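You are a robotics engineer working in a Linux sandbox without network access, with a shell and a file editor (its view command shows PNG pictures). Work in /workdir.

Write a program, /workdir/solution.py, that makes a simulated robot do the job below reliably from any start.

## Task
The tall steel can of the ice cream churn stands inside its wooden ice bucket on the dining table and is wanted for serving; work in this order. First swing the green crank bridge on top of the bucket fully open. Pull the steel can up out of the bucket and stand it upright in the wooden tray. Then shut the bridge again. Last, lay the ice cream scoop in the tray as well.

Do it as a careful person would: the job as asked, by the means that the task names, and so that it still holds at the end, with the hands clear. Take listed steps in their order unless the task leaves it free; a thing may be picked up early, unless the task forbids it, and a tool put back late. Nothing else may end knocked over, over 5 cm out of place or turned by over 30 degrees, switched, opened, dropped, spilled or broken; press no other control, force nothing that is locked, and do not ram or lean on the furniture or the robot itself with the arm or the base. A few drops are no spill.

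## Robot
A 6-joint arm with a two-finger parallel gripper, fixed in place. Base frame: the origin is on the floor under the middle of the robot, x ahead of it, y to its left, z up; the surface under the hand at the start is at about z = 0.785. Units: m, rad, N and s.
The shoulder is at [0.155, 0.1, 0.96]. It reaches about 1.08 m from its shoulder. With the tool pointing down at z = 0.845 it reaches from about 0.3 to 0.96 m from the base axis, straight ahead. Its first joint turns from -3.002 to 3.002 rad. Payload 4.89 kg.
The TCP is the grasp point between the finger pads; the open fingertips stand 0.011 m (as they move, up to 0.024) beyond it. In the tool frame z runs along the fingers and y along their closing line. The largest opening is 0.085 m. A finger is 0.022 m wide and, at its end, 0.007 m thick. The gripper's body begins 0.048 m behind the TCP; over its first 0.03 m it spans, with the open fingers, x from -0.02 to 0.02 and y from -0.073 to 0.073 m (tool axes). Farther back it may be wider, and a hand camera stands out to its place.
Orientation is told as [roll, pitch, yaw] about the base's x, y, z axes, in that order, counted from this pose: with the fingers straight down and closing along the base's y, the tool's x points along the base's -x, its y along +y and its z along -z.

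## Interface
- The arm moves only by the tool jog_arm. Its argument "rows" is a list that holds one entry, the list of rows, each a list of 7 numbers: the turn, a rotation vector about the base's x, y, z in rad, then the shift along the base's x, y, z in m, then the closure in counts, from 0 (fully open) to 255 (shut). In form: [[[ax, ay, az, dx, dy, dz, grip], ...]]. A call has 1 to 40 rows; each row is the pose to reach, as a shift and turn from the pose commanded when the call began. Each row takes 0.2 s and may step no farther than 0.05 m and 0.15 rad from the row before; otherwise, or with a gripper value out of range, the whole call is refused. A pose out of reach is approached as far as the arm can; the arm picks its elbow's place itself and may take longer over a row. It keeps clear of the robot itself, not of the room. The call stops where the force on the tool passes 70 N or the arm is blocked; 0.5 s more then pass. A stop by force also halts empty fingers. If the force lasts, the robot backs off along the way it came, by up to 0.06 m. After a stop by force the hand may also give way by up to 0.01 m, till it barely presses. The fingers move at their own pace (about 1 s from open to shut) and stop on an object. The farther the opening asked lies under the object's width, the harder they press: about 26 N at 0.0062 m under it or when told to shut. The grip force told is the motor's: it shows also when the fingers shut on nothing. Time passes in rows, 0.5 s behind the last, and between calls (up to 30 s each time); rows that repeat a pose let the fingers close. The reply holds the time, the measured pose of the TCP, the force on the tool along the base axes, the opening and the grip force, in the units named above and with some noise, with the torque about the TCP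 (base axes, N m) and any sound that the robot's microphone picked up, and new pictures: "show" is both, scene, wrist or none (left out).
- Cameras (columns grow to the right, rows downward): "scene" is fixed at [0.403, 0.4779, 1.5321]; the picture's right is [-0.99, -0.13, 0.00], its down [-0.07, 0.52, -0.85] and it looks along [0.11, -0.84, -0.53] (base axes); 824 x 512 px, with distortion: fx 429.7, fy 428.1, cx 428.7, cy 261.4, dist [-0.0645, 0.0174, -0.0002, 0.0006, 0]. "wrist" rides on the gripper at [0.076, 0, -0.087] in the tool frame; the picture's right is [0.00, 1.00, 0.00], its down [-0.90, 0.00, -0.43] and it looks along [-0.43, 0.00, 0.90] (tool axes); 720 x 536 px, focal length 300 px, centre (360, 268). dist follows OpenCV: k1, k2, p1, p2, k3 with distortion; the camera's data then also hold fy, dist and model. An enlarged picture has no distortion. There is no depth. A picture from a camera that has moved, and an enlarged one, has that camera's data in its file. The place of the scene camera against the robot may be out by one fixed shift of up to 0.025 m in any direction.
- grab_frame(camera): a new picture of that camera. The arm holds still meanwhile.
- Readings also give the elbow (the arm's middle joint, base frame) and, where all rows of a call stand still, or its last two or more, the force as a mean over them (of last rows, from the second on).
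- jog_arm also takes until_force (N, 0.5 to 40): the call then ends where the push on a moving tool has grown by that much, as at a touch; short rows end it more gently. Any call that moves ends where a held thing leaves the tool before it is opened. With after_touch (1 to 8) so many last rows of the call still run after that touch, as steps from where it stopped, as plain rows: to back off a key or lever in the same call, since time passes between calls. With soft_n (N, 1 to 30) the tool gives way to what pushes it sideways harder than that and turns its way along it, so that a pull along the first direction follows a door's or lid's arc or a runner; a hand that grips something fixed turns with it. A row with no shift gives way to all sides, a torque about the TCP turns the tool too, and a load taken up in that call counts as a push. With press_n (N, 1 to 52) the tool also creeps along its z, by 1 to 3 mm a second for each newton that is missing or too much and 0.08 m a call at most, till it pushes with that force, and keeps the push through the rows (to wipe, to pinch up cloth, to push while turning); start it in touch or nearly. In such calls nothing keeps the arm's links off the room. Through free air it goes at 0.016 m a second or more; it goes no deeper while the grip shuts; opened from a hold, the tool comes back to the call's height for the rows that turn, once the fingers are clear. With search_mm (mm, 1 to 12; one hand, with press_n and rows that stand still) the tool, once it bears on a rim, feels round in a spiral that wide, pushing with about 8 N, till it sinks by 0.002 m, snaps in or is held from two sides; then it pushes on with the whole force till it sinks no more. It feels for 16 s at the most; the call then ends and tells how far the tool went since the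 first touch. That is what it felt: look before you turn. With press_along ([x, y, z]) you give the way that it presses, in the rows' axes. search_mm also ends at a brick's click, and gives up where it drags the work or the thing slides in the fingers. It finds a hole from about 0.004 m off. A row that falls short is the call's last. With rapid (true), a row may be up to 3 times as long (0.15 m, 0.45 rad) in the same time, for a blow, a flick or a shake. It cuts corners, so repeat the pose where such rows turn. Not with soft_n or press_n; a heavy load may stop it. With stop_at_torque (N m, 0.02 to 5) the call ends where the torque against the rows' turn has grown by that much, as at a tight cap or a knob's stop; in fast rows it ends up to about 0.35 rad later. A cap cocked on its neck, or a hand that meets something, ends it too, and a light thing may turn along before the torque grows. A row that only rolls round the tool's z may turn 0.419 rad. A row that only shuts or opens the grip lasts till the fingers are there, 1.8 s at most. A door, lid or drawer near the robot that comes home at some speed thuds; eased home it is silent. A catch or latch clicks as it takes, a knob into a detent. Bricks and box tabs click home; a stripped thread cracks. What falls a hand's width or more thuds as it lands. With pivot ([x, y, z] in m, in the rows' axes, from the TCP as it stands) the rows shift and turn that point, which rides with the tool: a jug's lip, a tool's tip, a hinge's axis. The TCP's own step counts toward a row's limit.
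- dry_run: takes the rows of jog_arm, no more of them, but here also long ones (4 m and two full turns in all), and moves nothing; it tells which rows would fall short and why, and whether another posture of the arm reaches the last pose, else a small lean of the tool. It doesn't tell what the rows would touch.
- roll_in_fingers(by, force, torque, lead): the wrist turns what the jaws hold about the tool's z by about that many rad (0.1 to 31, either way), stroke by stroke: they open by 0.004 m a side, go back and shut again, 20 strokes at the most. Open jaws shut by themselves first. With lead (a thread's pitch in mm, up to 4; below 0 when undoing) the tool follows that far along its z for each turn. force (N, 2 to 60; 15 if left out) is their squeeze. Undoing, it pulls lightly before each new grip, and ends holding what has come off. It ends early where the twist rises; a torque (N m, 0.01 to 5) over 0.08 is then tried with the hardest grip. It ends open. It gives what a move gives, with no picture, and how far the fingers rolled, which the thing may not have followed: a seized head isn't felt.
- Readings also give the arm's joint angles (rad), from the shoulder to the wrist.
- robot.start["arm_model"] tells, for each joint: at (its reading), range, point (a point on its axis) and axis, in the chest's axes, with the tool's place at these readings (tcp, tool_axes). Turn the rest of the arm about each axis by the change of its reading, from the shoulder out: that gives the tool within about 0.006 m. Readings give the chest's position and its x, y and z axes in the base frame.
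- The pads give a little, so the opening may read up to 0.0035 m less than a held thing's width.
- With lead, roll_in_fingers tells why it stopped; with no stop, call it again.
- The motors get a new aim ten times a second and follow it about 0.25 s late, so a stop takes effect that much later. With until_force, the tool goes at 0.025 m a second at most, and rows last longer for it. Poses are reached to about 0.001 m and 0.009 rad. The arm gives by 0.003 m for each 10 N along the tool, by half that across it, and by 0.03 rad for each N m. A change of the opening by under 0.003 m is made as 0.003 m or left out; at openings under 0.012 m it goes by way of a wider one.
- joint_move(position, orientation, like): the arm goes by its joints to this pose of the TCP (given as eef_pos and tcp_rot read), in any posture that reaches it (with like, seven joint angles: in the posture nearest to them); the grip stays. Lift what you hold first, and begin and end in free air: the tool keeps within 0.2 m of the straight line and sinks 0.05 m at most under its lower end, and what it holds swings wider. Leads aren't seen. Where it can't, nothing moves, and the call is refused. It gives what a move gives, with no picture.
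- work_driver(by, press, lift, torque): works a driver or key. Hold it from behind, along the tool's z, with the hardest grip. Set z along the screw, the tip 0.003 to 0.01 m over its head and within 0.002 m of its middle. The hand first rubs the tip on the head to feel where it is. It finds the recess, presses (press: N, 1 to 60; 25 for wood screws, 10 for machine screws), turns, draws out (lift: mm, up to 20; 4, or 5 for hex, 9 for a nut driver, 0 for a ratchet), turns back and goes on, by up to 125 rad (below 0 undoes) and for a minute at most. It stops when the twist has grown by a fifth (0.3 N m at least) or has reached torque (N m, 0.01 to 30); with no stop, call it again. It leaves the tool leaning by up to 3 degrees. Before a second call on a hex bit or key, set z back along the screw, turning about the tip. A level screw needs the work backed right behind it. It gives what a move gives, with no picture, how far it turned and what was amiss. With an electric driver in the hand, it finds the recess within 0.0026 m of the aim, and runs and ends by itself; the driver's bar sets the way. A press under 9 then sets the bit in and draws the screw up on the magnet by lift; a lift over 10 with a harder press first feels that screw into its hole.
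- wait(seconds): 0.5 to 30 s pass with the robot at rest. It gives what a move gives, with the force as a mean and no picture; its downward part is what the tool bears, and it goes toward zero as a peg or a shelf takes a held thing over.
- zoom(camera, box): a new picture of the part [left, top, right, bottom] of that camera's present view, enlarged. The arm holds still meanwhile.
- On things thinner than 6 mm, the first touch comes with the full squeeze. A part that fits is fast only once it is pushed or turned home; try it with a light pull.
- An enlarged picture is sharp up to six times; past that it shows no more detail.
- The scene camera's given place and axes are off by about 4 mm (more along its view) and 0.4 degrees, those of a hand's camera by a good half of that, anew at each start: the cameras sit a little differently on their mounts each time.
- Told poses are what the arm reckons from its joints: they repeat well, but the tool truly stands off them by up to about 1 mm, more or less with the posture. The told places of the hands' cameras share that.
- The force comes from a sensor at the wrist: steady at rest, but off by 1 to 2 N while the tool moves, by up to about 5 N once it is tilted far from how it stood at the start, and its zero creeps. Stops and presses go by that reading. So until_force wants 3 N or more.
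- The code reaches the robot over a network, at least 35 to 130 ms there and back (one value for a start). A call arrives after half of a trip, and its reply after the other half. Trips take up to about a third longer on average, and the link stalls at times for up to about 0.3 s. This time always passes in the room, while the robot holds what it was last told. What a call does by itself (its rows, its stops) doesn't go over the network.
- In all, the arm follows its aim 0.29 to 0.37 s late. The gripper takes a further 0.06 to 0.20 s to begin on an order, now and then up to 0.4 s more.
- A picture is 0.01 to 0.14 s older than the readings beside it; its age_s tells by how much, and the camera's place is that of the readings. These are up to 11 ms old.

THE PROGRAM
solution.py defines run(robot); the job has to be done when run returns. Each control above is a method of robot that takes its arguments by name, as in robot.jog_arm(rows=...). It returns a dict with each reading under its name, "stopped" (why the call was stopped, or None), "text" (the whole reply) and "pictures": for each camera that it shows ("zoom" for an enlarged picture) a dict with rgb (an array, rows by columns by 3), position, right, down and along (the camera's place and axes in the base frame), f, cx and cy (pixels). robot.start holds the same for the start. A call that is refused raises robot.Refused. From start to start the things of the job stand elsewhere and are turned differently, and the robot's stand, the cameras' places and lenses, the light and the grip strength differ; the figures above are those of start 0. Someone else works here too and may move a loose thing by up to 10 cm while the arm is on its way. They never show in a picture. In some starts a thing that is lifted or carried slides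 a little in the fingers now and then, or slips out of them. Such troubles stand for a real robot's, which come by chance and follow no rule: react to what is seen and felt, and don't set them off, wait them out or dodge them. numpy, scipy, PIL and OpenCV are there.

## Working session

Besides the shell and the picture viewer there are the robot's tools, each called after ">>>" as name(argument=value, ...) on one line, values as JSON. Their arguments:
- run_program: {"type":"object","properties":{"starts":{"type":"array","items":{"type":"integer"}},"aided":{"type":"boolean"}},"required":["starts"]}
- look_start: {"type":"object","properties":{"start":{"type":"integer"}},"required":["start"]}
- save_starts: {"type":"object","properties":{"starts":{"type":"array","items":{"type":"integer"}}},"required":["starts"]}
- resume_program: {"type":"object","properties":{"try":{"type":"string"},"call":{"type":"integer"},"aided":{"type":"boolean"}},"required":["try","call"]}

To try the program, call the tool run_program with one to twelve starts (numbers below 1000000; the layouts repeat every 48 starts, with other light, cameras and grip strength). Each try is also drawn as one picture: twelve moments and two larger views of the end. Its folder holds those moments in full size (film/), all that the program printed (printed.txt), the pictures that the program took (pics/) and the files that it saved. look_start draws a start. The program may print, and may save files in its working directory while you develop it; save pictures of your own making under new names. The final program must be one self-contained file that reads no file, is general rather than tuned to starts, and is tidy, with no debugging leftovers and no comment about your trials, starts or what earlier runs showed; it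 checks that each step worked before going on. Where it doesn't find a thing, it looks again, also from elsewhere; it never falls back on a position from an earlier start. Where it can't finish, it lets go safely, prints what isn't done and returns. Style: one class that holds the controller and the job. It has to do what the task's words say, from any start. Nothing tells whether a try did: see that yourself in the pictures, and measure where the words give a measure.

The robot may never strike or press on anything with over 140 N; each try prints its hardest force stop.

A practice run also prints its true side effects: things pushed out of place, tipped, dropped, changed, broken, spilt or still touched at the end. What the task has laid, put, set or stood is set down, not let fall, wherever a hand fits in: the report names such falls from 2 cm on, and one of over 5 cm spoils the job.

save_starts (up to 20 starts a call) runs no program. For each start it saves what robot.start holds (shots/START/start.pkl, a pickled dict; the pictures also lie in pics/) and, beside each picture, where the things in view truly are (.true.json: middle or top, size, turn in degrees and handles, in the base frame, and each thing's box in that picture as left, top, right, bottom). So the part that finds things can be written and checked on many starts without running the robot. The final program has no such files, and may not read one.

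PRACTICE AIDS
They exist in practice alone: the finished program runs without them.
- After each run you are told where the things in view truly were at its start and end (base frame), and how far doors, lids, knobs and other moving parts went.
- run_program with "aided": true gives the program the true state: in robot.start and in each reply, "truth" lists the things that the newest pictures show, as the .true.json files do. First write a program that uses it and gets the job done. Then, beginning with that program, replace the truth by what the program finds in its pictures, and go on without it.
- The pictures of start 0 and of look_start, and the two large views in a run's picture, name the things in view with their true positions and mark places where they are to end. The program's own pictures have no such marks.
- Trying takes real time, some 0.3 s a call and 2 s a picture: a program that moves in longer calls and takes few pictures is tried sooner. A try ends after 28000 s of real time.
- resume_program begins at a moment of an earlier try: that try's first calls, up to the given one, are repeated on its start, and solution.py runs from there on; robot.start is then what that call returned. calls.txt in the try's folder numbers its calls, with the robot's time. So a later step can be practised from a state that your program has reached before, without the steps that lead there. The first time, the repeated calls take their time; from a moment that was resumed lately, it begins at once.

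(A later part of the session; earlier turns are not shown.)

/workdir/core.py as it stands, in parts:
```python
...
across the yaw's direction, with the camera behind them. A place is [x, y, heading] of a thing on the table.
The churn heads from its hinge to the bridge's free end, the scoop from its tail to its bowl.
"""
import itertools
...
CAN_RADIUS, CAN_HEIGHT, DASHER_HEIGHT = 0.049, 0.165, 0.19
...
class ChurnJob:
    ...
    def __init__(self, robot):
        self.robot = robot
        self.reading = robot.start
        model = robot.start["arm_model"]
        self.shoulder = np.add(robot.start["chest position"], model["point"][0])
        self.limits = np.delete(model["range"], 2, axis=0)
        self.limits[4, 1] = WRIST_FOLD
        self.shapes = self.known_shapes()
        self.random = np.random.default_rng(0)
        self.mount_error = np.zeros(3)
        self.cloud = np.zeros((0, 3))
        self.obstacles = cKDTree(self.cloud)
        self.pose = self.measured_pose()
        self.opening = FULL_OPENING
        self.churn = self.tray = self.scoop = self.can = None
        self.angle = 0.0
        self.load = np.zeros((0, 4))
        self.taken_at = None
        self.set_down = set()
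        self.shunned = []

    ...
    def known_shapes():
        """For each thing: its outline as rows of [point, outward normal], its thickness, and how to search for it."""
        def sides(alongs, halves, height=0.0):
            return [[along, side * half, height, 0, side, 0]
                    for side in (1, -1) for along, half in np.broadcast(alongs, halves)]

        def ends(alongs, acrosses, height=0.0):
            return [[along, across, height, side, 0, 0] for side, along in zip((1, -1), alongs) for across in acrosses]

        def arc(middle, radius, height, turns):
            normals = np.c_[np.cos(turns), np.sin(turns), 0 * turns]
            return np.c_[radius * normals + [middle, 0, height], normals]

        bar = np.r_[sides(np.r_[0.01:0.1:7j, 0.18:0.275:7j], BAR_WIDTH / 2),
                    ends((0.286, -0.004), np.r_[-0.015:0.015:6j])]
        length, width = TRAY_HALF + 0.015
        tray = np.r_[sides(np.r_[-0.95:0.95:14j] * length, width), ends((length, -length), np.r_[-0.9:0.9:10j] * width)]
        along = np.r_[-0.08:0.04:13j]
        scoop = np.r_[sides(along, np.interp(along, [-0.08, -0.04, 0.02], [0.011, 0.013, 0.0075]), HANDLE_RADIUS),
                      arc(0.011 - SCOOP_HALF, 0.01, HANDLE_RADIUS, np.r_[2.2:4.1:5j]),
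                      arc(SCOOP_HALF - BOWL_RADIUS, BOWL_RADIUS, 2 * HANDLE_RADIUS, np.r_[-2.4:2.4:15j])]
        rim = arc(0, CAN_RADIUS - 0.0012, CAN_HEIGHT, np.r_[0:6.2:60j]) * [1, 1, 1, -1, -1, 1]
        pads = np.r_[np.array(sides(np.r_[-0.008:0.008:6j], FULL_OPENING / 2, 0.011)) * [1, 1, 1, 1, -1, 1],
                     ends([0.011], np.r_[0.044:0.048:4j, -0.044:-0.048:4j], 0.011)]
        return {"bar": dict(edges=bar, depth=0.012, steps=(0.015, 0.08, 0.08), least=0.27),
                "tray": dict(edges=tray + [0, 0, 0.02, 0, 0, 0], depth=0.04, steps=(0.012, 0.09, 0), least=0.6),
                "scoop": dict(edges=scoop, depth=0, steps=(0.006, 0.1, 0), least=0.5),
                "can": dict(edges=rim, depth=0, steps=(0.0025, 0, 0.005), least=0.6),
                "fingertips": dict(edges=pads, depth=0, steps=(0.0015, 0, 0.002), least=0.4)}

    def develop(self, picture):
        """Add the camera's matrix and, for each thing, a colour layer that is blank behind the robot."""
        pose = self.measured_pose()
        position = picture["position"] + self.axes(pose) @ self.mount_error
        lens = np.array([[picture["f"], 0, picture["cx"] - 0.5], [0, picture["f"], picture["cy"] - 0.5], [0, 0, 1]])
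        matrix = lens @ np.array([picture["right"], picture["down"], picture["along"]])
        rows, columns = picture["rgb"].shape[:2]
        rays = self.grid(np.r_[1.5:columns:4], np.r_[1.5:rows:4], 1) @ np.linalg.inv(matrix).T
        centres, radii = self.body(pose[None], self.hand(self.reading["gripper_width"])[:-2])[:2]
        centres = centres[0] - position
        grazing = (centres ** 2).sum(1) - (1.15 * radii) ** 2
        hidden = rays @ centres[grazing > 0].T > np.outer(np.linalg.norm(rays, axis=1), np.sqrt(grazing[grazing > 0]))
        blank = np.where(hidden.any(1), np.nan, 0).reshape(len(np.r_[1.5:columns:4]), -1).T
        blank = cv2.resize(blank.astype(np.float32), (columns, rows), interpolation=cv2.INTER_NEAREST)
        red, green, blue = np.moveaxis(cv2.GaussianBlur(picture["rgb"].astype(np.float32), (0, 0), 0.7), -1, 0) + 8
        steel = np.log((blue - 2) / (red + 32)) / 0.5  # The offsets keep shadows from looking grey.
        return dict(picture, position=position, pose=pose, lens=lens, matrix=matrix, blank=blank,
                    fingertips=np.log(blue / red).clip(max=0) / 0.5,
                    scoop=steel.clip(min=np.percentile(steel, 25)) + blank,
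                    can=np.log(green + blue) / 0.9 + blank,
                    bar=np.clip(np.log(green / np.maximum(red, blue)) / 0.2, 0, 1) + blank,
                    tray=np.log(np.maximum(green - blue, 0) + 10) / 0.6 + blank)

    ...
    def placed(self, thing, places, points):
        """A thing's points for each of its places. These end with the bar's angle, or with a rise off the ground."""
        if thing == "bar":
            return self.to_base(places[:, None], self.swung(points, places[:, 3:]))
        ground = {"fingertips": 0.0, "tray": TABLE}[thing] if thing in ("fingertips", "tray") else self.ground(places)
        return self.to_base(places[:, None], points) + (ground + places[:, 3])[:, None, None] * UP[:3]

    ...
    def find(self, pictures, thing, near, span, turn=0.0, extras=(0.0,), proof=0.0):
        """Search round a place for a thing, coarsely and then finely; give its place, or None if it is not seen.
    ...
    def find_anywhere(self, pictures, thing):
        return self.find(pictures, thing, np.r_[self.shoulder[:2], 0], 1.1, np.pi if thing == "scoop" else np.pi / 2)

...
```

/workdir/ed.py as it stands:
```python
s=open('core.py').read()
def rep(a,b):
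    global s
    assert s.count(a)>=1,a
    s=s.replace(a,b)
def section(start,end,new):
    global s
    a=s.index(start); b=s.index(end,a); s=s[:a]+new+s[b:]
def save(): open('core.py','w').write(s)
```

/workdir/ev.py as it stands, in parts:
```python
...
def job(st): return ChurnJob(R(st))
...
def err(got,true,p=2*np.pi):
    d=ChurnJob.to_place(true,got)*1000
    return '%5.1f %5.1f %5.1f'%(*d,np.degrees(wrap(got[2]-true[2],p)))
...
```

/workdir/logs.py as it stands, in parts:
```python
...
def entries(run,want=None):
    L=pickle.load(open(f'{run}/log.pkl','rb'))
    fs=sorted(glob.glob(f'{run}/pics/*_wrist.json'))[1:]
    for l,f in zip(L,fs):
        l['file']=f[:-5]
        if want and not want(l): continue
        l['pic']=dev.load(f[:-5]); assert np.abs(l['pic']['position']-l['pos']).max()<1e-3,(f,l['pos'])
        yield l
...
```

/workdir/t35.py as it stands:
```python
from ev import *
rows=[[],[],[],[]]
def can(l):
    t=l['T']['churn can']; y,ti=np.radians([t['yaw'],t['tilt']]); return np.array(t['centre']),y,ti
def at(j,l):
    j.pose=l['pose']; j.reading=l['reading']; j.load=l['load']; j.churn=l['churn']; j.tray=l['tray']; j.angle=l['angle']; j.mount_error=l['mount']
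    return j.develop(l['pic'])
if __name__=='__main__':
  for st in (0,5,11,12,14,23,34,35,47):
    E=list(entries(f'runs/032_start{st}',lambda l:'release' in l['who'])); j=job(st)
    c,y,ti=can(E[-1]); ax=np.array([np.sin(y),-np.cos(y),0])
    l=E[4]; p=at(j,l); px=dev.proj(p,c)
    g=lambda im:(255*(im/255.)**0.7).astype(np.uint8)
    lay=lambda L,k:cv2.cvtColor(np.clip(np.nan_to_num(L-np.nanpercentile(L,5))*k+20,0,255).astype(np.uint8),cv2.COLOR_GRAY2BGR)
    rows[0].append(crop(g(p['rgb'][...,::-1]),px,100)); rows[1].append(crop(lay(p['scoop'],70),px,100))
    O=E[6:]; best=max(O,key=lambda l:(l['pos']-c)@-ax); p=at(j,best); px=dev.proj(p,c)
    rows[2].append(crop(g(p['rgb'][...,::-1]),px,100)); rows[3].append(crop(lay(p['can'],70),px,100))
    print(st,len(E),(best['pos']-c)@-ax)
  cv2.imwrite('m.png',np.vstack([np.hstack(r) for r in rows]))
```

View /workdir/m.png

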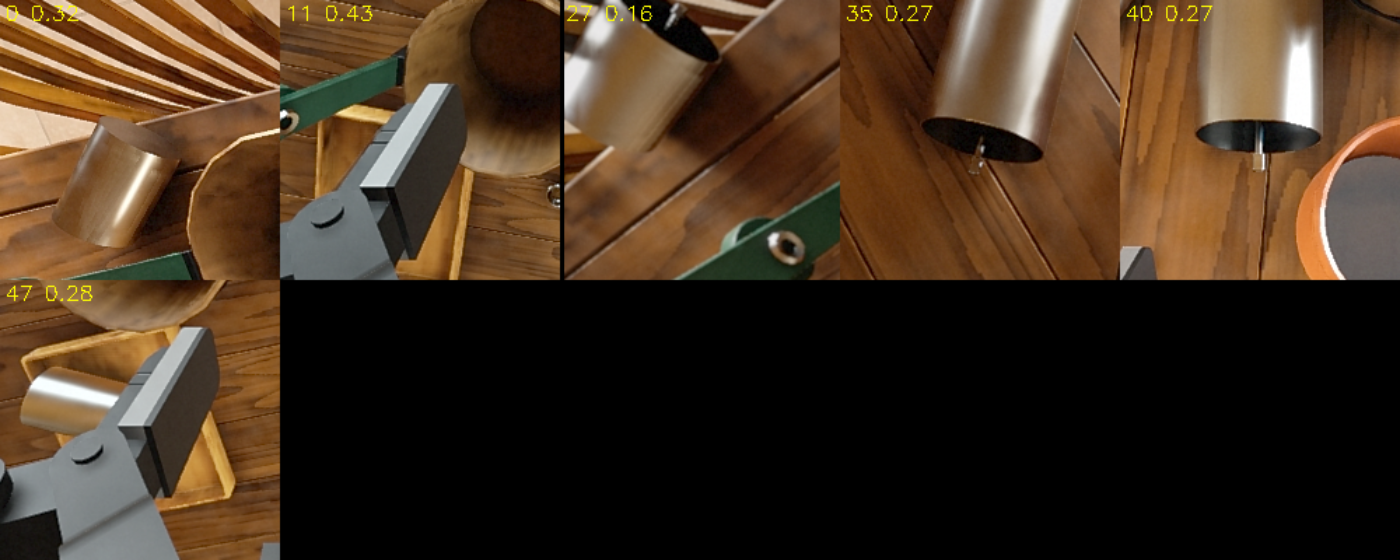

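```bash
cd /workdir && cp core.py core_v6.py && python - <<'E'
from ed import *
rep('''The churn heads from its hinge to the bridge's free end, the scoop from its tail to its bowl.
''','''The churn heads from its hinge to the bridge's free end, the scoop from its tail to its bowl, and a fallen can
from its mouth to its bottom.
''')
rep('''        pads = np.r_[np.array(sides(''','''        flank = np.r_[sides(np.r_[-0.07:0.07:8j], 0.85 * CAN_RADIUS, CAN_RADIUS),
                      ends((CAN_HEIGHT / 2, -CAN_HEIGHT / 2), np.r_[-0.03:0.03:7j], 1.9 * CAN_RADIUS)]
        pads = np.r_[np.array(sides(''')
rep('''                "fingertips": dict(''','''                "flank": dict(edges=flank, depth=0, steps=(0.018, 0.15, 0.02), least=0.5),
                "mouth": dict(edges=rim, depth=0, steps=(0.004, 0.1, 0.008), least=0.6),
                "fingertips": dict(''')
rep('''        return dict(picture, position=position,''','''        steel, light = steel.clip(min=np.percentile(steel, 25)), np.log(green + blue) / 0.9
        return dict(picture, position=position,''')
rep('''                    scoop=steel.clip(min=np.percentile(steel, 25)) + blank,
                    can=np.log(green + blue) / 0.9 + blank,
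''','''                    scoop=steel + blank, flank=steel + blank,
                    can=light + blank, mouth=light.clip(max=np.median(light)) + blank,
''')
rep('''        ground = {"fingertips": 0.0''','''        if thing == "mouth":
            points = (points[:, ::-1] - [CAN_HEIGHT, 0, -CAN_RADIUS]) * [-1, 1, 1]
        ground = {"fingertips": 0.0''')
save()
E
cat > t38.py <<'E'
from t35 import *
for st in (0,2,5,11,12,14,23,27,34,35,40,47):
    E=list(entries(f'runs/032_start{st}',lambda l:'release' in l['who'])); j=job(st)
    c,y,ti=can(E[-1]); ax=np.array([np.sin(y)*np.sin(ti),-np.cos(y)*np.sin(ti),np.cos(ti)]); true=np.r_[c[:2],np.arctan2(-ax[1],-ax[0])]
    P=[at(j,l) for l in E]; out=[]
    for V in (P[:1],P[:3:2]):
        got=j.find_anywhere(V,'flank'); out.append('%s v%.1f q%.2f'%(err(j.quality[2],true,np.pi),*j.quality[:2]))
    if len(P)>5:
        j.find(P[4:6],'flank',true+[0.03,0.02,0.2],0.1,np.pi/2,(0,0.02)); out.append('%s %.3f v%.1f q%.2f'%(err(j.quality[2],true,np.pi),j.quality[2][3],*j.quality[:2]))
    m=np.r_[(c+0.0825*ax)[:2],true[2]]
    V=[p for p in P if (p['position']-c-0.0825*ax)@ax/np.linalg.norm(p['position']-c)>0.2 and np.linalg.norm(p['position']-c)<0.4][-1:]
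    if V:
        j.find(V,'mouth',m+[0.01,0.01,0.1],0.03,0.2,(0,-0.008,0.008)); out.append('mouth %s v%.1f q%.2f'%(err(j.quality[2],m),*j.quality[:2]))
    print(st,' | '.join(out),flush=True)
E
python t38.py
```

```text
0 -106.3 899.2  79.0 v1.0 q0.56 |  32.8 -187.4 -72.6 v1.5 q0.56 |  -3.1   1.4   1.4 0.002 v2.0 q0.75
2 -2068.8 -390.1 -38.9 v1.0 q0.65 | -2084.4 -408.3 -52.1 v1.2 q0.62
5 463.1 -250.3 -84.4 v1.0 q0.66 |  -4.6 -11.9   0.2 v2.0 q0.66 |  -0.4   0.5   3.0 0.008 v2.0 q0.97
11  28.0   9.6   5.4 v1.0 q0.72 | -157.6 563.0  69.9 v1.6 q0.62 |  11.4   0.5   9.4 -0.005 v2.0 q0.93
12  -1.5 -17.6  24.2 v1.0 q0.77 |  -0.1 -22.2  28.1 v1.4 q0.73 |  -6.6  -5.9  29.6 0.012 v2.0 q0.77
14   0.1  15.5  -9.8 v1.0 q0.78 |   4.6  44.2  -7.2 v1.4 q0.75 |  -1.3  -4.1  -0.5 0.009 v2.0 q0.93
23 303.5 294.6 -81.9 v1.0 q0.59 | -269.2 -243.4   3.9 v1.8 q0.47 |  -1.7   0.4  -1.2 0.008 v2.0 q0.75
27 -734.8 -739.4  40.1 v1.0 q0.59 |  11.1  -2.8 -82.8 v1.9 q0.56 |   1.7  -1.0 -83.9 0.003 v2.0 q0.76
34 -15.1 -23.5  18.1 v1.0 q0.77 | 370.7 -394.2 -84.9 v1.7 q0.58 |  -7.9  -1.3  23.0 -0.007 v2.0 q0.96
35 -328.9  68.5 -18.1 v1.0 q0.63 | -324.4  69.2 -14.8 v2.0 q0.52 |  -2.4  -0.3  -0.7 0.009 v2.0 q0.80 | mouth  -3.2  -3.2   0.8 v1.0 q0.85
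40 -173.8 346.6 -65.2 v1.0 q0.67 | 144.9  47.3  -8.3 v1.8 q0.48 |   0.3   2.7   3.0 0.001 v2.0 q0.82 | mouth  -2.6   0.1  -0.1 v1.0 q0.63
47   5.0  -7.6  -1.1 v0.9 q0.70 |   6.3  -9.8  -3.3 v1.3 q0.70 |   3.0   4.0  -0.0 0.001 v2.0 q0.84 | mouth  -2.2 -16.7   5.7 v1.0 q0.01
```

```bash
cd /workdir && ls -la && md5sum final_v1.py solution.py && wc -l final_v1.py && cp final_v1.py solution.py && sed -n 1,330p final_v1.py
```

```text
total 12112
drwxr-xr-x   6 agent agent    4096 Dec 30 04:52 .
drwxr-xr-x  22 root  root     4096 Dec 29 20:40 ..
-rw-r--r--   1 agent agent     159 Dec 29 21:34 all.sh
-rw-r--r--   1 agent agent   52058 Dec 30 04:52 core.py
-rw-r--r--   1 agent agent   33538 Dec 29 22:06 core_v1.py
-rw-r--r--   1 agent agent   46804 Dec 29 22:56 core_v2.py
-rw-r--r--   1 agent agent   49453 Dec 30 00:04 core_v3.py
-rw-r--r--   1 agent agent   49126 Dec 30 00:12 core_v4.py
-rw-r--r--   1 agent agent   51157 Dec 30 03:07 core_v5.py
-rw-r--r--   1 agent agent   51429 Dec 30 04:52 core_v6.py
-rw-r--r--   1 agent agent    2529 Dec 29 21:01 dev.py
-rw-r--r--   1 agent agent    7702 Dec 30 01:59 e1.py
-rw-r--r--   1 agent agent     240 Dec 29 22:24 ed.py
-rw-r--r--   1 agent agent    1416 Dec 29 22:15 ev.py
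-rw-r--r--   1 agent agent    1666 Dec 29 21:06 exp_base.py
-rw-r--r--   1 agent agent    5266 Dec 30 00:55 fake.py
-rw-r--r--   1 agent agent    1048 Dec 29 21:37 fake2.py
-rw-r--r--   1 agent agent     935 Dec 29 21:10 feas.py
-rw-r--r--   1 agent agent    1137 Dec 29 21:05 feas2.py
-rw-r--r--   1 agent agent     897 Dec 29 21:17 feas3.py
-rw-r--r--   1 agent agent    1430 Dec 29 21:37 feas4.py
-rw-r--r--   1 agent agent   51330 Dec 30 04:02 final_v1.py
-rw-r--r--   1 agent agent    2770 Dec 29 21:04 kin.py
-rw-r--r--   1 agent agent 3576395 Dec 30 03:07 lay.png
-rw-r--r--   1 agent agent     734 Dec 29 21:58 logs.py
-rw-r--r--   1 agent agent  713333 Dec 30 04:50 m.png
-rw-r--r--   1 agent agent 1119458 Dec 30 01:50 m1.png
-rw-r--r--   1 agent agent 2628982 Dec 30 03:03 m143.png
-rw-r--r--   1 agent agent 3534676 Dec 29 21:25 m2.png
-rw-r--r--   1 agent agent     506 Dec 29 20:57 mont.py
-rw-r--r--   1 agent agent    1765 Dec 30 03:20 o1.txt
-rw-r--r--   1 agent agent    1778 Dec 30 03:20 o2.txt
drwxr-xr-x   2 agent agent    4096 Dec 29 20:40 pics
-rw-r--r--   1 agent agent     511 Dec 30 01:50 qs.py
-rw-r--r--   1 agent agent    5053 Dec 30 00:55 r22.txt
-rw-r--r--   1 agent agent    6519 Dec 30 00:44 r24.txt
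-rw-r--r--   1 agent agent    8892 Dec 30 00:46 r25.txt
-rw-r--r--   1 agent agent    3216 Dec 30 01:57 r30.txt
drwxr-xr-x 167 agent agent    4096 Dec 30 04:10 runs
drwxr-xr-x  55 agent agent    4096 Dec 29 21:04 shots
-rw-r--r--   1 agent agent     657 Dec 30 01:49 slips.py
-rw-r--r--   1 agent agent   57707 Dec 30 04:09 solution.py
-rw-r--r--   1 agent agent    2112 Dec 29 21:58 st1.py
drwxr-xr-x   3 agent agent    4096 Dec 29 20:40 start0
-rw-r--r--   1 agent agent     592 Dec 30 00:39 sv.py
-rw-r--r--   1 agent agent    1363 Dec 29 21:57 t1.py
-rw-r--r--   1 agent agent    1103 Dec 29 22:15 t10.py
-rw-r--r--   1 agent agent     804 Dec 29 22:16 t11.py
-rw-r--r--   1 agent agent     367 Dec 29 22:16 t12.py
-rw-r--r--   1 agent agent     568 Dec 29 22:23 t13.py
-rw-r--r--   1 agent agent     864 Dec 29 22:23 t14.py
-rw-r--r--   1 agent agent     933 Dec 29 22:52 t15.py
-rw-r--r--   1 agent agent    1286 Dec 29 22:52 t16.py
-rw-r--r--   1 agent agent     717 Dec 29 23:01 t17.py
-rw-r--r--   1 agent agent     669 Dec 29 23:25 t18.py
-rw-r--r--   1 agent agent    1375 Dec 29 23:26 t19.py
-rw-r--r--   1 agent agent     931 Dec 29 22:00 t2.py
-rw-r--r--   1 agent agent     892 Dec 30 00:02 t20.py
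-rw-r--r--   1 agent agent     579 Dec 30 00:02 t21.py
-rw-r--r--   1 agent agent     585 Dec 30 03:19 t22.py
-rw-r--r--   1 agent agent     641 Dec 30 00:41 t23.py
-rw-r--r--   1 agent agent    1811 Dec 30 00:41 t24.py
-rw-r--r--   1 agent agent    2026 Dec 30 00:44 t25.py
-rw-r--r--   1 agent agent     593 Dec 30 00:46 t26.py
-rw-r--r--   1 agent agent     839 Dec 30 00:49 t27.py
-rw-r--r--   1 agent agent     853 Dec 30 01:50 t28.py
-rw-r--r--   1 agent agent    1971 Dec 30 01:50 t29.py
-rw-r--r--   1 agent agent     752 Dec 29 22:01 t3.py
-rw-r--r--   1 agent agent     500 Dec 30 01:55 t30.py
-rw-r--r--   1 agent agent    2304 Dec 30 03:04 t31.py
-rw-r--r--   1 agent agent     986 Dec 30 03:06 t32.py
-rw-r--r--   1 agent agent    2586 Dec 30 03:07 t33.py
-rw-r--r--   1 agent agent     978 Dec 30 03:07 t34.py
-rw-r--r--   1 agent agent    1169 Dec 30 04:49 t35.py
-rw-r--r--   1 agent agent    1464 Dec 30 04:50 t36.py
-rw-r--r--   1 agent agent     787 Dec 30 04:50 t37.py
-rw-r--r--   1 agent agent    1022 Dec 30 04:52 t38.py
-rw-r--r--   1 agent agent     508 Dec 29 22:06 t4.py
-rw-r--r--   1 agent agent    1153 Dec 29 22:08 t5.py
-rw-r--r--   1 agent agent    1609 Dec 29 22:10 t6.py
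-rw-r--r--   1 agent agent     822 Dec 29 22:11 t7.py
-rw-r--r--   1 agent agent     725 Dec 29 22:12 t8.py
-rw-r--r--   1 agent agent     724 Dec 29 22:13 t9.py
-rw-r--r--   1 agent agent     893 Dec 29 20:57 tab.py
-rw-r--r--   1 agent agent    3258 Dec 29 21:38 tail_aided.py
-rw-r--r--   1 agent agent     820 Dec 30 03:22 tail_drop.py
-rw-r--r--   1 agent agent     920 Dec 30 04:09 tail_fall.py
-rw-r--r--   1 agent agent     659 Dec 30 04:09 tail_falldata.py
-rw-r--r--   1 agent agent    4699 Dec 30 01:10 tail_log.py
-rw-r--r--   1 agent agent    5298 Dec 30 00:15 tail_survey.py
-rw-r--r--   1 agent agent   10933 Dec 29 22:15 vis.txt
99abd996de0471777fe7f601441a74ee  final_v1.py
f2d90a9121b7d08afa25333b28a02d09  solution.py
924 final_v1.py
"""Open the churn's bridge, stand its can in the tray, shut the bridge, and lay the scoop in the tray.

A pose is [x, y, z, yaw, roll, pitch] of the TCP. With no roll and pitch the fingers point down and close
across the yaw's direction, with the camera behind them. A place is [x, y, heading] of a thing on the table.
The churn heads from its hinge to the bridge's free end, the scoop from its tail to its bowl.
"""
import itertools

import cv2
import numpy as np
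from scipy.ndimage import map_coordinates
from scipy.spatial import cKDTree
from scipy.spatial.transform import Rotation

# Heights: the table, the most that small things and chairs stand over it, and the floors of tray and bucket.
TABLE = 0.785
CLUTTER_TOP, FURNITURE_TOP = TABLE + 0.18, TABLE + 0.48
FLOOR = 0.009

# The robot. The camera is in the tool frame; the mast and its head are counted from the shoulder.
UPPER_ARM, FOREARM, SIDE_OFFSET, WRIST_OFFSET, HAND_LENGTH = 0.425, 0.392, 0.134, 0.1, 0.242
CAMERA = np.array([0.076, 0.0, -0.087])
FOREARM_BALLS, HAND_BALLS, CAMERA_BALL = slice(11, 26), slice(30, None), 45
FULL_OPENING, WRIST_FOLD = 0.085, 2.6
MAST, MAST_RADIUS = np.array([-0.15, -0.18]), 0.065
MAST_HEAD, MAST_HEAD_RADIUS = np.array([-0.09, -0.18, 0.59]), 0.1

# Depth from two pictures: how far apart they are taken, the widest shift in pixels, and the obstacles' grain.
BASELINE, MAX_SHIFT, CELL = 0.06, 112, 0.015

# The things' sizes. The boxes cover the bar, the gear case and the crank: along, across and over the bar.
BUCKET_RADIUS, BUCKET_TOP = 0.12, TABLE + 0.2
HINGE_OFFSET, HINGE_Z = 0.14, TABLE + 0.208
BAR_LENGTH, BAR_WIDTH = 0.285, 0.04
BRIDGE_BOXES = np.array([
    [[-0.01, -0.02, -0.007], [0.286, 0.02, 0.007]],
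    [[0.11, -0.03, -0.012], [0.17, 0.03, 0.03]],
    [[0.125, -0.014, 0.0], [0.235, 0.014, 0.062]],
    [[0.205, -0.015, 0.0], [0.235, 0.015, 0.145]]])
OPEN, REGRIP = np.radians(105), np.radians(70)
CAN_RADIUS, CAN_HEIGHT, DASHER_HEIGHT = 0.049, 0.165, 0.19
TRAY_HALF, TRAY_TOP = np.array([0.165, 0.12]), TABLE + 0.04
SCOOP_HALF, HANDLE_RADIUS, BOWL_RADIUS, SCOOP_GRIP = 0.095, 0.013, 0.024, -0.028

# The fingers' openings on the way to each thing, and the widths between which they hold it.
BAR_OPENING, CAN_OPENING, SCOOP_OPENING = 0.062, 0.02, 0.046
BAR_HELD, CAN_HELD, SCOOP_HELD = (0.033, 0.045), (0.0007, 0.013), (0.012, 0.032)

CAN_RISES = (0.0, -0.005, 0.005)
YAWS = np.radians(np.arange(0, 360, 15))
UP = np.array([0, 0, 1.0, 0, 0, 0])
TRIES = 8


class ChurnJob:
    """Drives the arm through the job, by the wrist camera and the force sensor."""

    def __init__(self, robot):
        self.robot = robot
        self.reading = robot.start
        model = robot.start["arm_model"]
        self.shoulder = np.add(robot.start["chest position"], model["point"][0])
        self.limits = np.delete(model["range"], 2, axis=0)
        self.limits[4, 1] = WRIST_FOLD
        self.shapes = self.known_shapes()
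        self.random = np.random.default_rng(0)
        self.mount_error = np.zeros(3)
        self.cloud = np.zeros((0, 3))
        self.obstacles = cKDTree(self.cloud)
        self.pose = self.measured_pose()
        self.opening = FULL_OPENING
        self.churn = self.tray = self.scoop = self.can = None
        self.angle = 0.0
        self.load = np.zeros((0, 4))
        self.taken_at = None
        self.set_down = set()
        self.shunned = []

    # ------------------------------------------------------------------ geometry

    @staticmethod
    def axes(poses):
        """The tool's axes, as columns, for one pose or many."""
        return Rotation.from_euler("ZXY", poses[..., 3:]).as_matrix() * [-1, 1, -1]

    @staticmethod
    def grid(*values):
        """Every combination of the values, one to a row."""
        return np.stack(np.meshgrid(*map(np.atleast_1d, values), indexing="ij"), -1).reshape(-1, len(values))

    @staticmethod
    def to_base(place, points):
        """Points given along, left of and above a place, in the base frame."""
        (x, y, heading), (a, b, z) = np.moveaxis(place[..., :3], -1, 0), np.moveaxis(points, -1, 0)
        cos, sin = np.cos(heading), np.sin(heading)
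        return np.stack(np.broadcast_arrays(x + cos * a - sin * b, y + sin * a + cos * b, z), -1)

    @staticmethod
    def to_place(place, points):
        """How far points lie along and left of a place."""
        cos, sin = np.cos(place[2]), np.sin(place[2])
        return (points[..., :2] - place[:2]) @ np.array([[cos, -sin], [sin, cos]])

    @staticmethod
    def swung(points, angle):
        """Points given along, across and over the bar from its hinge, in the churn's frame."""
        along, across, over = np.moveaxis(points, -1, 0)
        cos, sin = np.cos(angle), np.sin(angle)
        return np.stack(np.broadcast_arrays(
            along * cos - over * sin - HINGE_OFFSET, across, along * sin + over * cos + HINGE_Z), -1)

    def inside_tray(self, points):
        """How far points lie inside the tray's walls."""
        return (TRAY_HALF - np.abs(self.to_place(self.tray, points))).min(-1)

    @staticmethod
    def beside(outside, above):
        """The distance to an upright solid, for points so far outside its wall and above its top."""
        return np.hypot(np.maximum(outside, 0), np.maximum(above, 0))

    def from_can(self, points, can):
        radial = np.linalg.norm(points[..., :2] - can[..., :2], axis=-1)
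        return self.beside(radial - CAN_RADIUS, points[..., 2] - TABLE - FLOOR - DASHER_HEIGHT)

    def ground(self, points):
        """The height of what a thing at each point stands on."""
        in_bucket = np.linalg.norm(self.to_place(self.churn, points), axis=-1) < BUCKET_RADIUS
        return TABLE + FLOOR * (in_bucket | (self.tray is not None and self.inside_tray(points) > 0))

    @staticmethod
    def agrees(seen, expected, tolerance):
        return seen is not None and np.hypot(*(seen[:2] - expected[:2])) < tolerance

    def bearing(self, point):
        return np.arctan2(point[1] - self.shoulder[1], point[0] - self.shoulder[0])

    # ------------------------------------------------------------------ arm model and clearance

    def posture(self, poses):
        """Joint angles, spare reach and the links, as (start, end, radius, balls), with the elbow up."""
        x, y, z = np.moveaxis(self.axes(poses), -1, 0)
        wrist = poses[:, :3] - HAND_LENGTH * z - self.shoulder
        offset = np.clip(SIDE_OFFSET / np.hypot(wrist[:, 0], wrist[:, 1]), -1, 1)
        turn = np.arctan2(wrist[:, 1], wrist[:, 0]) - np.arcsin(offset)
        out = np.stack([np.cos(turn), np.sin(turn), 0 * turn], -1)
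        side = np.cross(UP[:3], out)
        link = np.cross(z, side)
        link /= np.linalg.norm(link, axis=1, keepdims=True)
        knee = wrist - WRIST_OFFSET * link
        far, high = (knee * out).sum(1), knee[:, 2]
        span = np.hypot(far, high)
        bend = np.arccos(np.clip((span ** 2 - UPPER_ARM ** 2 - FOREARM ** 2) / (2 * UPPER_ARM * FOREARM), -1, 1))
        lift = np.arctan2(far, high) - np.arctan2(FOREARM * np.sin(bend), UPPER_ARM + FOREARM * np.cos(bend))
        joints = np.stack([turn, lift, bend, lift + bend + np.arctan2(link[:, 2], (link * out).sum(1)),
                           np.arccos((z * side).sum(1)), np.arctan2((y * link).sum(1), -(x * link).sum(1))], -1)
        elbow = UPPER_ARM * (np.sin(lift)[:, None] * out + np.cos(lift)[:, None] * UP[:3])
        links = [(0.138 * side, elbow + 0.138 * side, 0.051, 8),
                 (elbow + 0.02 * side, elbow + 0.147 * side, 0.056, 3),
                 (elbow + 0.007 * side, knee - 0.127 * side, 0.04, 11),
                 (knee - 0.145 * side, knee, 0.041, 4),
                 (knee - 0.015 * link, wrist, 0.041, 4),
                 (wrist - 0.02 * z, wrist + 0.145 * z, 0.042, 5)]
        return joints, UPPER_ARM + FOREARM - span, links

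    @staticmethod
    def hand(opening):
        """Balls [x, y, z, radius] in the tool frame that cover the fingers and the camera."""
        half = opening / 2
        finger = [[half + 0.002, 0.012, 0.012], [half + 0.005, -0.008, 0.014],
                  [half + 0.013, -0.018 - 0.6 * half, 0.019], [half / 2 + 0.031, -0.056, 0.018], [0.052, -0.081, 0.018]]
        return np.array([[0, sign * y, z, radius] for sign in (1, -1) for y, z, radius in finger]
                        + [[0.08, 0, -0.098, 0.03], [0.045, 0, -0.1, 0.03]])

    def body(self, poses, balls):
        """Centres and radii of the arm's balls and of those at the tool, the joint angles and the spare reach."""
        joints, spare, links = self.posture(poses)
        points = np.concatenate(
            [self.shoulder + np.linspace(start, end, count, axis=1) for start, end, _, count in links]
            + [poses[:, None, :3] + balls[:, :3] @ self.axes(poses).transpose(0, 2, 1)], axis=1)
        radii = np.concatenate([np.full(count, radius) for _, _, radius, count in links] + [balls[:, 3]])
        return points, radii, joints, spare

    def gaps(self, poses, balls, angle, can):
        """The clearance of the arm's and the tool's balls, the room left to the joints and, last, the altitude."""
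        points, radii, joints, spare = self.body(poses, balls)
        height = points[..., 2]
        solid = [self.obstacles.query(points, distance_upper_bound=0.11)[0],
                 np.linalg.norm((points - self.shoulder)[..., :2] - MAST, axis=-1) - MAST_RADIUS,
                 np.linalg.norm(points - self.shoulder - MAST_HEAD, axis=-1) - MAST_HEAD_RADIUS]
        if self.churn is not None:
            radial = np.linalg.norm(self.to_place(self.churn, points), axis=-1)
            solid.append(self.beside(np.abs(radial - BUCKET_RADIUS), height - BUCKET_TOP) - 0.005)
            along, across = np.moveaxis(self.to_place(self.churn, points) + [HINGE_OFFSET, 0], -1, 0)
            cos, sin, over = np.cos(angle), np.sin(angle), height - HINGE_Z
            on_bar = np.stack([along * cos + over * sin, across, over * cos - along * sin], -1)
            solid += [np.linalg.norm(on_bar - np.clip(on_bar, *box), axis=-1) for box in BRIDGE_BOXES]
        if self.tray is not None:
            solid.append(self.beside(np.abs(self.inside_tray(points) + 0.005), height - TRAY_TOP) - 0.005)
        if can is not None:
            solid.append(self.from_can(points, can))
        camera = np.linalg.norm(points[:, FOREARM_BALLS] - points[:, CAMERA_BALL, None], axis=-1).min(1) - 0.065
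        column = (np.linalg.norm((points - self.shoulder)[..., :2], axis=-1) - radii)[:, HAND_BALLS].min(1) - 0.19
        stops = 0.25 * np.minimum(joints - self.limits[:, 0], self.limits[:, 1] - joints)
        lowest = (height - radii)[:, HAND_BALLS].min(1)
        floor = TABLE + 2 * HANDLE_RADIUS if len(self.cloud) else FURNITURE_TOP
        altitude = np.minimum(0.022 + 0.07 * (lowest - CLUTTER_TOP), lowest - floor)
        return np.c_[np.min(solid, 0) - radii, camera, column, stops, 2 * spare - 0.002, altitude]

    @staticmethod
    def dread(gaps):
        """A cost that is small in free air and passes 1 at a touch or at the arm's limits."""
        depths = -gaps / 0.008
        return (np.exp(depths.clip(max=3)) * (depths.clip(min=3) - 2)).sum(-1)

    def risk(self, poses, balls, angle, can):
        """A cost for each pose, for its clearance and for being like one that has failed."""
        costs = self.dread(self.gaps(poses, balls, angle, can)[:, :-1])
        for change in (poses - pose for pose in self.shunned):
            costs += 0.3 * np.exp(-(np.c_[change[:, :2] / 0.04, np.sin(change[:, 3:] / 2) / 0.15] ** 2).sum(1))
        return costs

    def unwound(self, poses):
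        """The same pose or poses, with the yaw counted within the travel of the last joint."""
        joints = self.posture(np.atleast_2d(poses))[0]
        turns = np.round((joints[:, 0] - joints[:, 5] - poses[..., 3]) / (2 * np.pi))
        return poses + np.outer(turns, [0, 0, 0, 2 * np.pi, 0, 0]).reshape(poses.shape)

    def twist(self, poses, start):
        """How far the hand has to turn from the start to each pose."""
        return np.abs(self.unwound(poses)[:, 3] - self.unwound(start)[3])

    # ------------------------------------------------------------------ motion

    def measured_pose(self):
        turn = Rotation.from_euler("xyz", self.reading["tcp_rot"])
        return self.unwound(np.r_[self.reading["eef_pos"], turn.as_euler("ZXY")])

    def move(self, poses, opening=None, step=0.03, settle=2, rehearse=False, **options):
        """Go in straight lines through the poses; tell whether the tool got there."""
        opening = self.opening if opening is None else opening
        grip = round(255 * (1 - opening / FULL_OPENING))
        path = [self.pose]
        for pose in self.unwound(np.atleast_2d(poses)):
            change = pose - path[-1]
            count = int(max(np.linalg.norm(change[:3]), np.abs(change[3:]).sum() / 4) / step) + 1
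            path += list(np.linspace(path[-1], pose, count + 1)[1:])
        path += path[-1:] * settle
        for first in range(1, len(path), 25):
            part = np.array(path[first:first + 25])
            turns = Rotation.from_matrix(self.axes(part) @ self.axes(self.pose).T).as_rotvec()
            rows = [[*turn, *shift, grip] for turn, shift in
                    zip(turns.tolist(), (part[:, :3] - self.pose[:3]).tolist())]
            if rehearse and "would fall short" in self.robot.dry_run(rows=[rows]):
                return False
            self.reading = self.robot.jog_arm(rows=[rows], **options)
            self.pose, self.opening = part[-1], opening
            if self.reading["stopped"] or np.linalg.norm(self.reading["eef_pos"] - self.pose[:3]) > 0.006:
                self.pose = self.measured_pose()
                return False
        return True

    def feel(self, poses, force=5):
        """Creep through the poses and stop at a touch; tell whether the way was free."""
        return self.move(poses, step=0.004, settle=0, until_force=force)

    def sideways(self, distance):
        """A shift of the pose along the fingers' closing line."""
        return np.r_[distance * self.axes(self.pose)[:, 1], 0, 0, 0]

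    def set_fingers(self, opening, shift=0):
        self.move(self.pose + shift, opening, settle=4)

    def holds(self, widths):
        return widths[0] < self.reading["gripper_width"] < widths[1] and self.reading["grasp_force"] > 5

    def route(self, goal, opening):
        """A way to the pose by two via points that keeps the arm and its load clear, or None."""
        def gaps_along(routes, count):
            samples = np.linspace(routes[..., :-1, :], routes[..., 1:, :], count, axis=-2)
            return self.gaps(samples.reshape(-1, 6), balls, self.angle, self.can).reshape(*samples.shape[:-1], -1)

        balls = np.r_[self.hand(max(self.opening, opening)), self.load]
        best = np.linspace(self.pose, self.unwound(goal), 4)
        for spread in (0.2, 0.16, 0.12, 0.1, 0.08, 0.06, 0.04, 0.03, 0.02):
            routes = np.repeat(best[None], 40, axis=0)
            routes[1:, 1:3] += self.random.normal(0, spread, (39, 2, 6)) * [1, 1, 1, 3, 0, not len(self.load)]
            lengths = np.linalg.norm(np.diff(routes, axis=1) * [1, 1, 1, 0.1, 0.2, 0.2], axis=-1)
            risks = self.dread(gaps_along(routes, 16))
            best = routes[np.argmin((lengths * (risks.mean(-1) + 0.04)).sum(1) + 0.02 * risks.max((1, 2)))]
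        gaps = gaps_along(best, 100)
        clear = gaps > np.minimum(gaps[0, 0], gaps[-1, -1].clip(0.001, 0.011)) - 0.003
        return np.repeat(best[1:], 2, axis=0) if clear.all() else None

    def travel(self, goal, opening, step=0.03):
        """Go to the pose by a clear way and tell whether the tool got there; if not, shun that pose."""
        for _ in range(3):
            route = self.route(goal, opening)
            if route is not None and self.move(route, opening, step, rehearse=True):
                return True
            if route is not None and self.reading["stopped"]:
                break
        self.shunned.append(goal)
        return False

    def picture(self):
        self.move(self.pose, settle=0, show="wrist")
        return self.develop(self.reading["pictures"]["wrist"])

    def look_from(self, poses, costs=0):
        """Take two pictures side by side from the handiest of these poses; none, if there is no way to them."""
        aside = np.pad(self.axes(poses)[..., 1], ((0, 0), (0, 3))) * BASELINE / 2
        risks = sum(self.risk(poses + side * aside, self.hand(FULL_OPENING), self.angle, self.can) for side in (-1, 1))
        for index in np.argsort(costs + risks + 0.03 * self.twist(poses, self.pose))[:4]:
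            if risks[index] < 1 and self.travel(poses[index] - aside[index], FULL_OPENING):
                first = self.picture()
                return [first, self.picture()] if self.move(poses[index] + aside[index]) else [first]
        return []

    def look_at(self, target, distance, pitch, yaws=YAWS):
        """Look at a point with about this pitch, so that it shows clear of the fingers."""
        poses = self.grid(0.0, 0.0, 0.0, yaws, 0.0, pitch + np.r_[-0.3:0.6:7j])
        poses[:, :3] = target - self.axes(poses) @ (CAMERA + distance * np.array([-0.11, 0, 0.994]))
        return self.look_from(poses, 2 * (poses[:, 5] - pitch) ** 2)

    def look_over(self, bearing, pitch=-0.15):
        """Look in this direction from high above: outward, or with more pitch toward the robot's foot."""
        above = self.to_base(np.r_[self.shoulder[:2], bearing], [0.45 - 0.22 * pitch, 0, TABLE + 0.59 + 0.06 * pitch])
        pictures = self.look_from(np.r_[above, bearing, 0, pitch][None])
        self.measure_depth(pictures)
        return pictures
```

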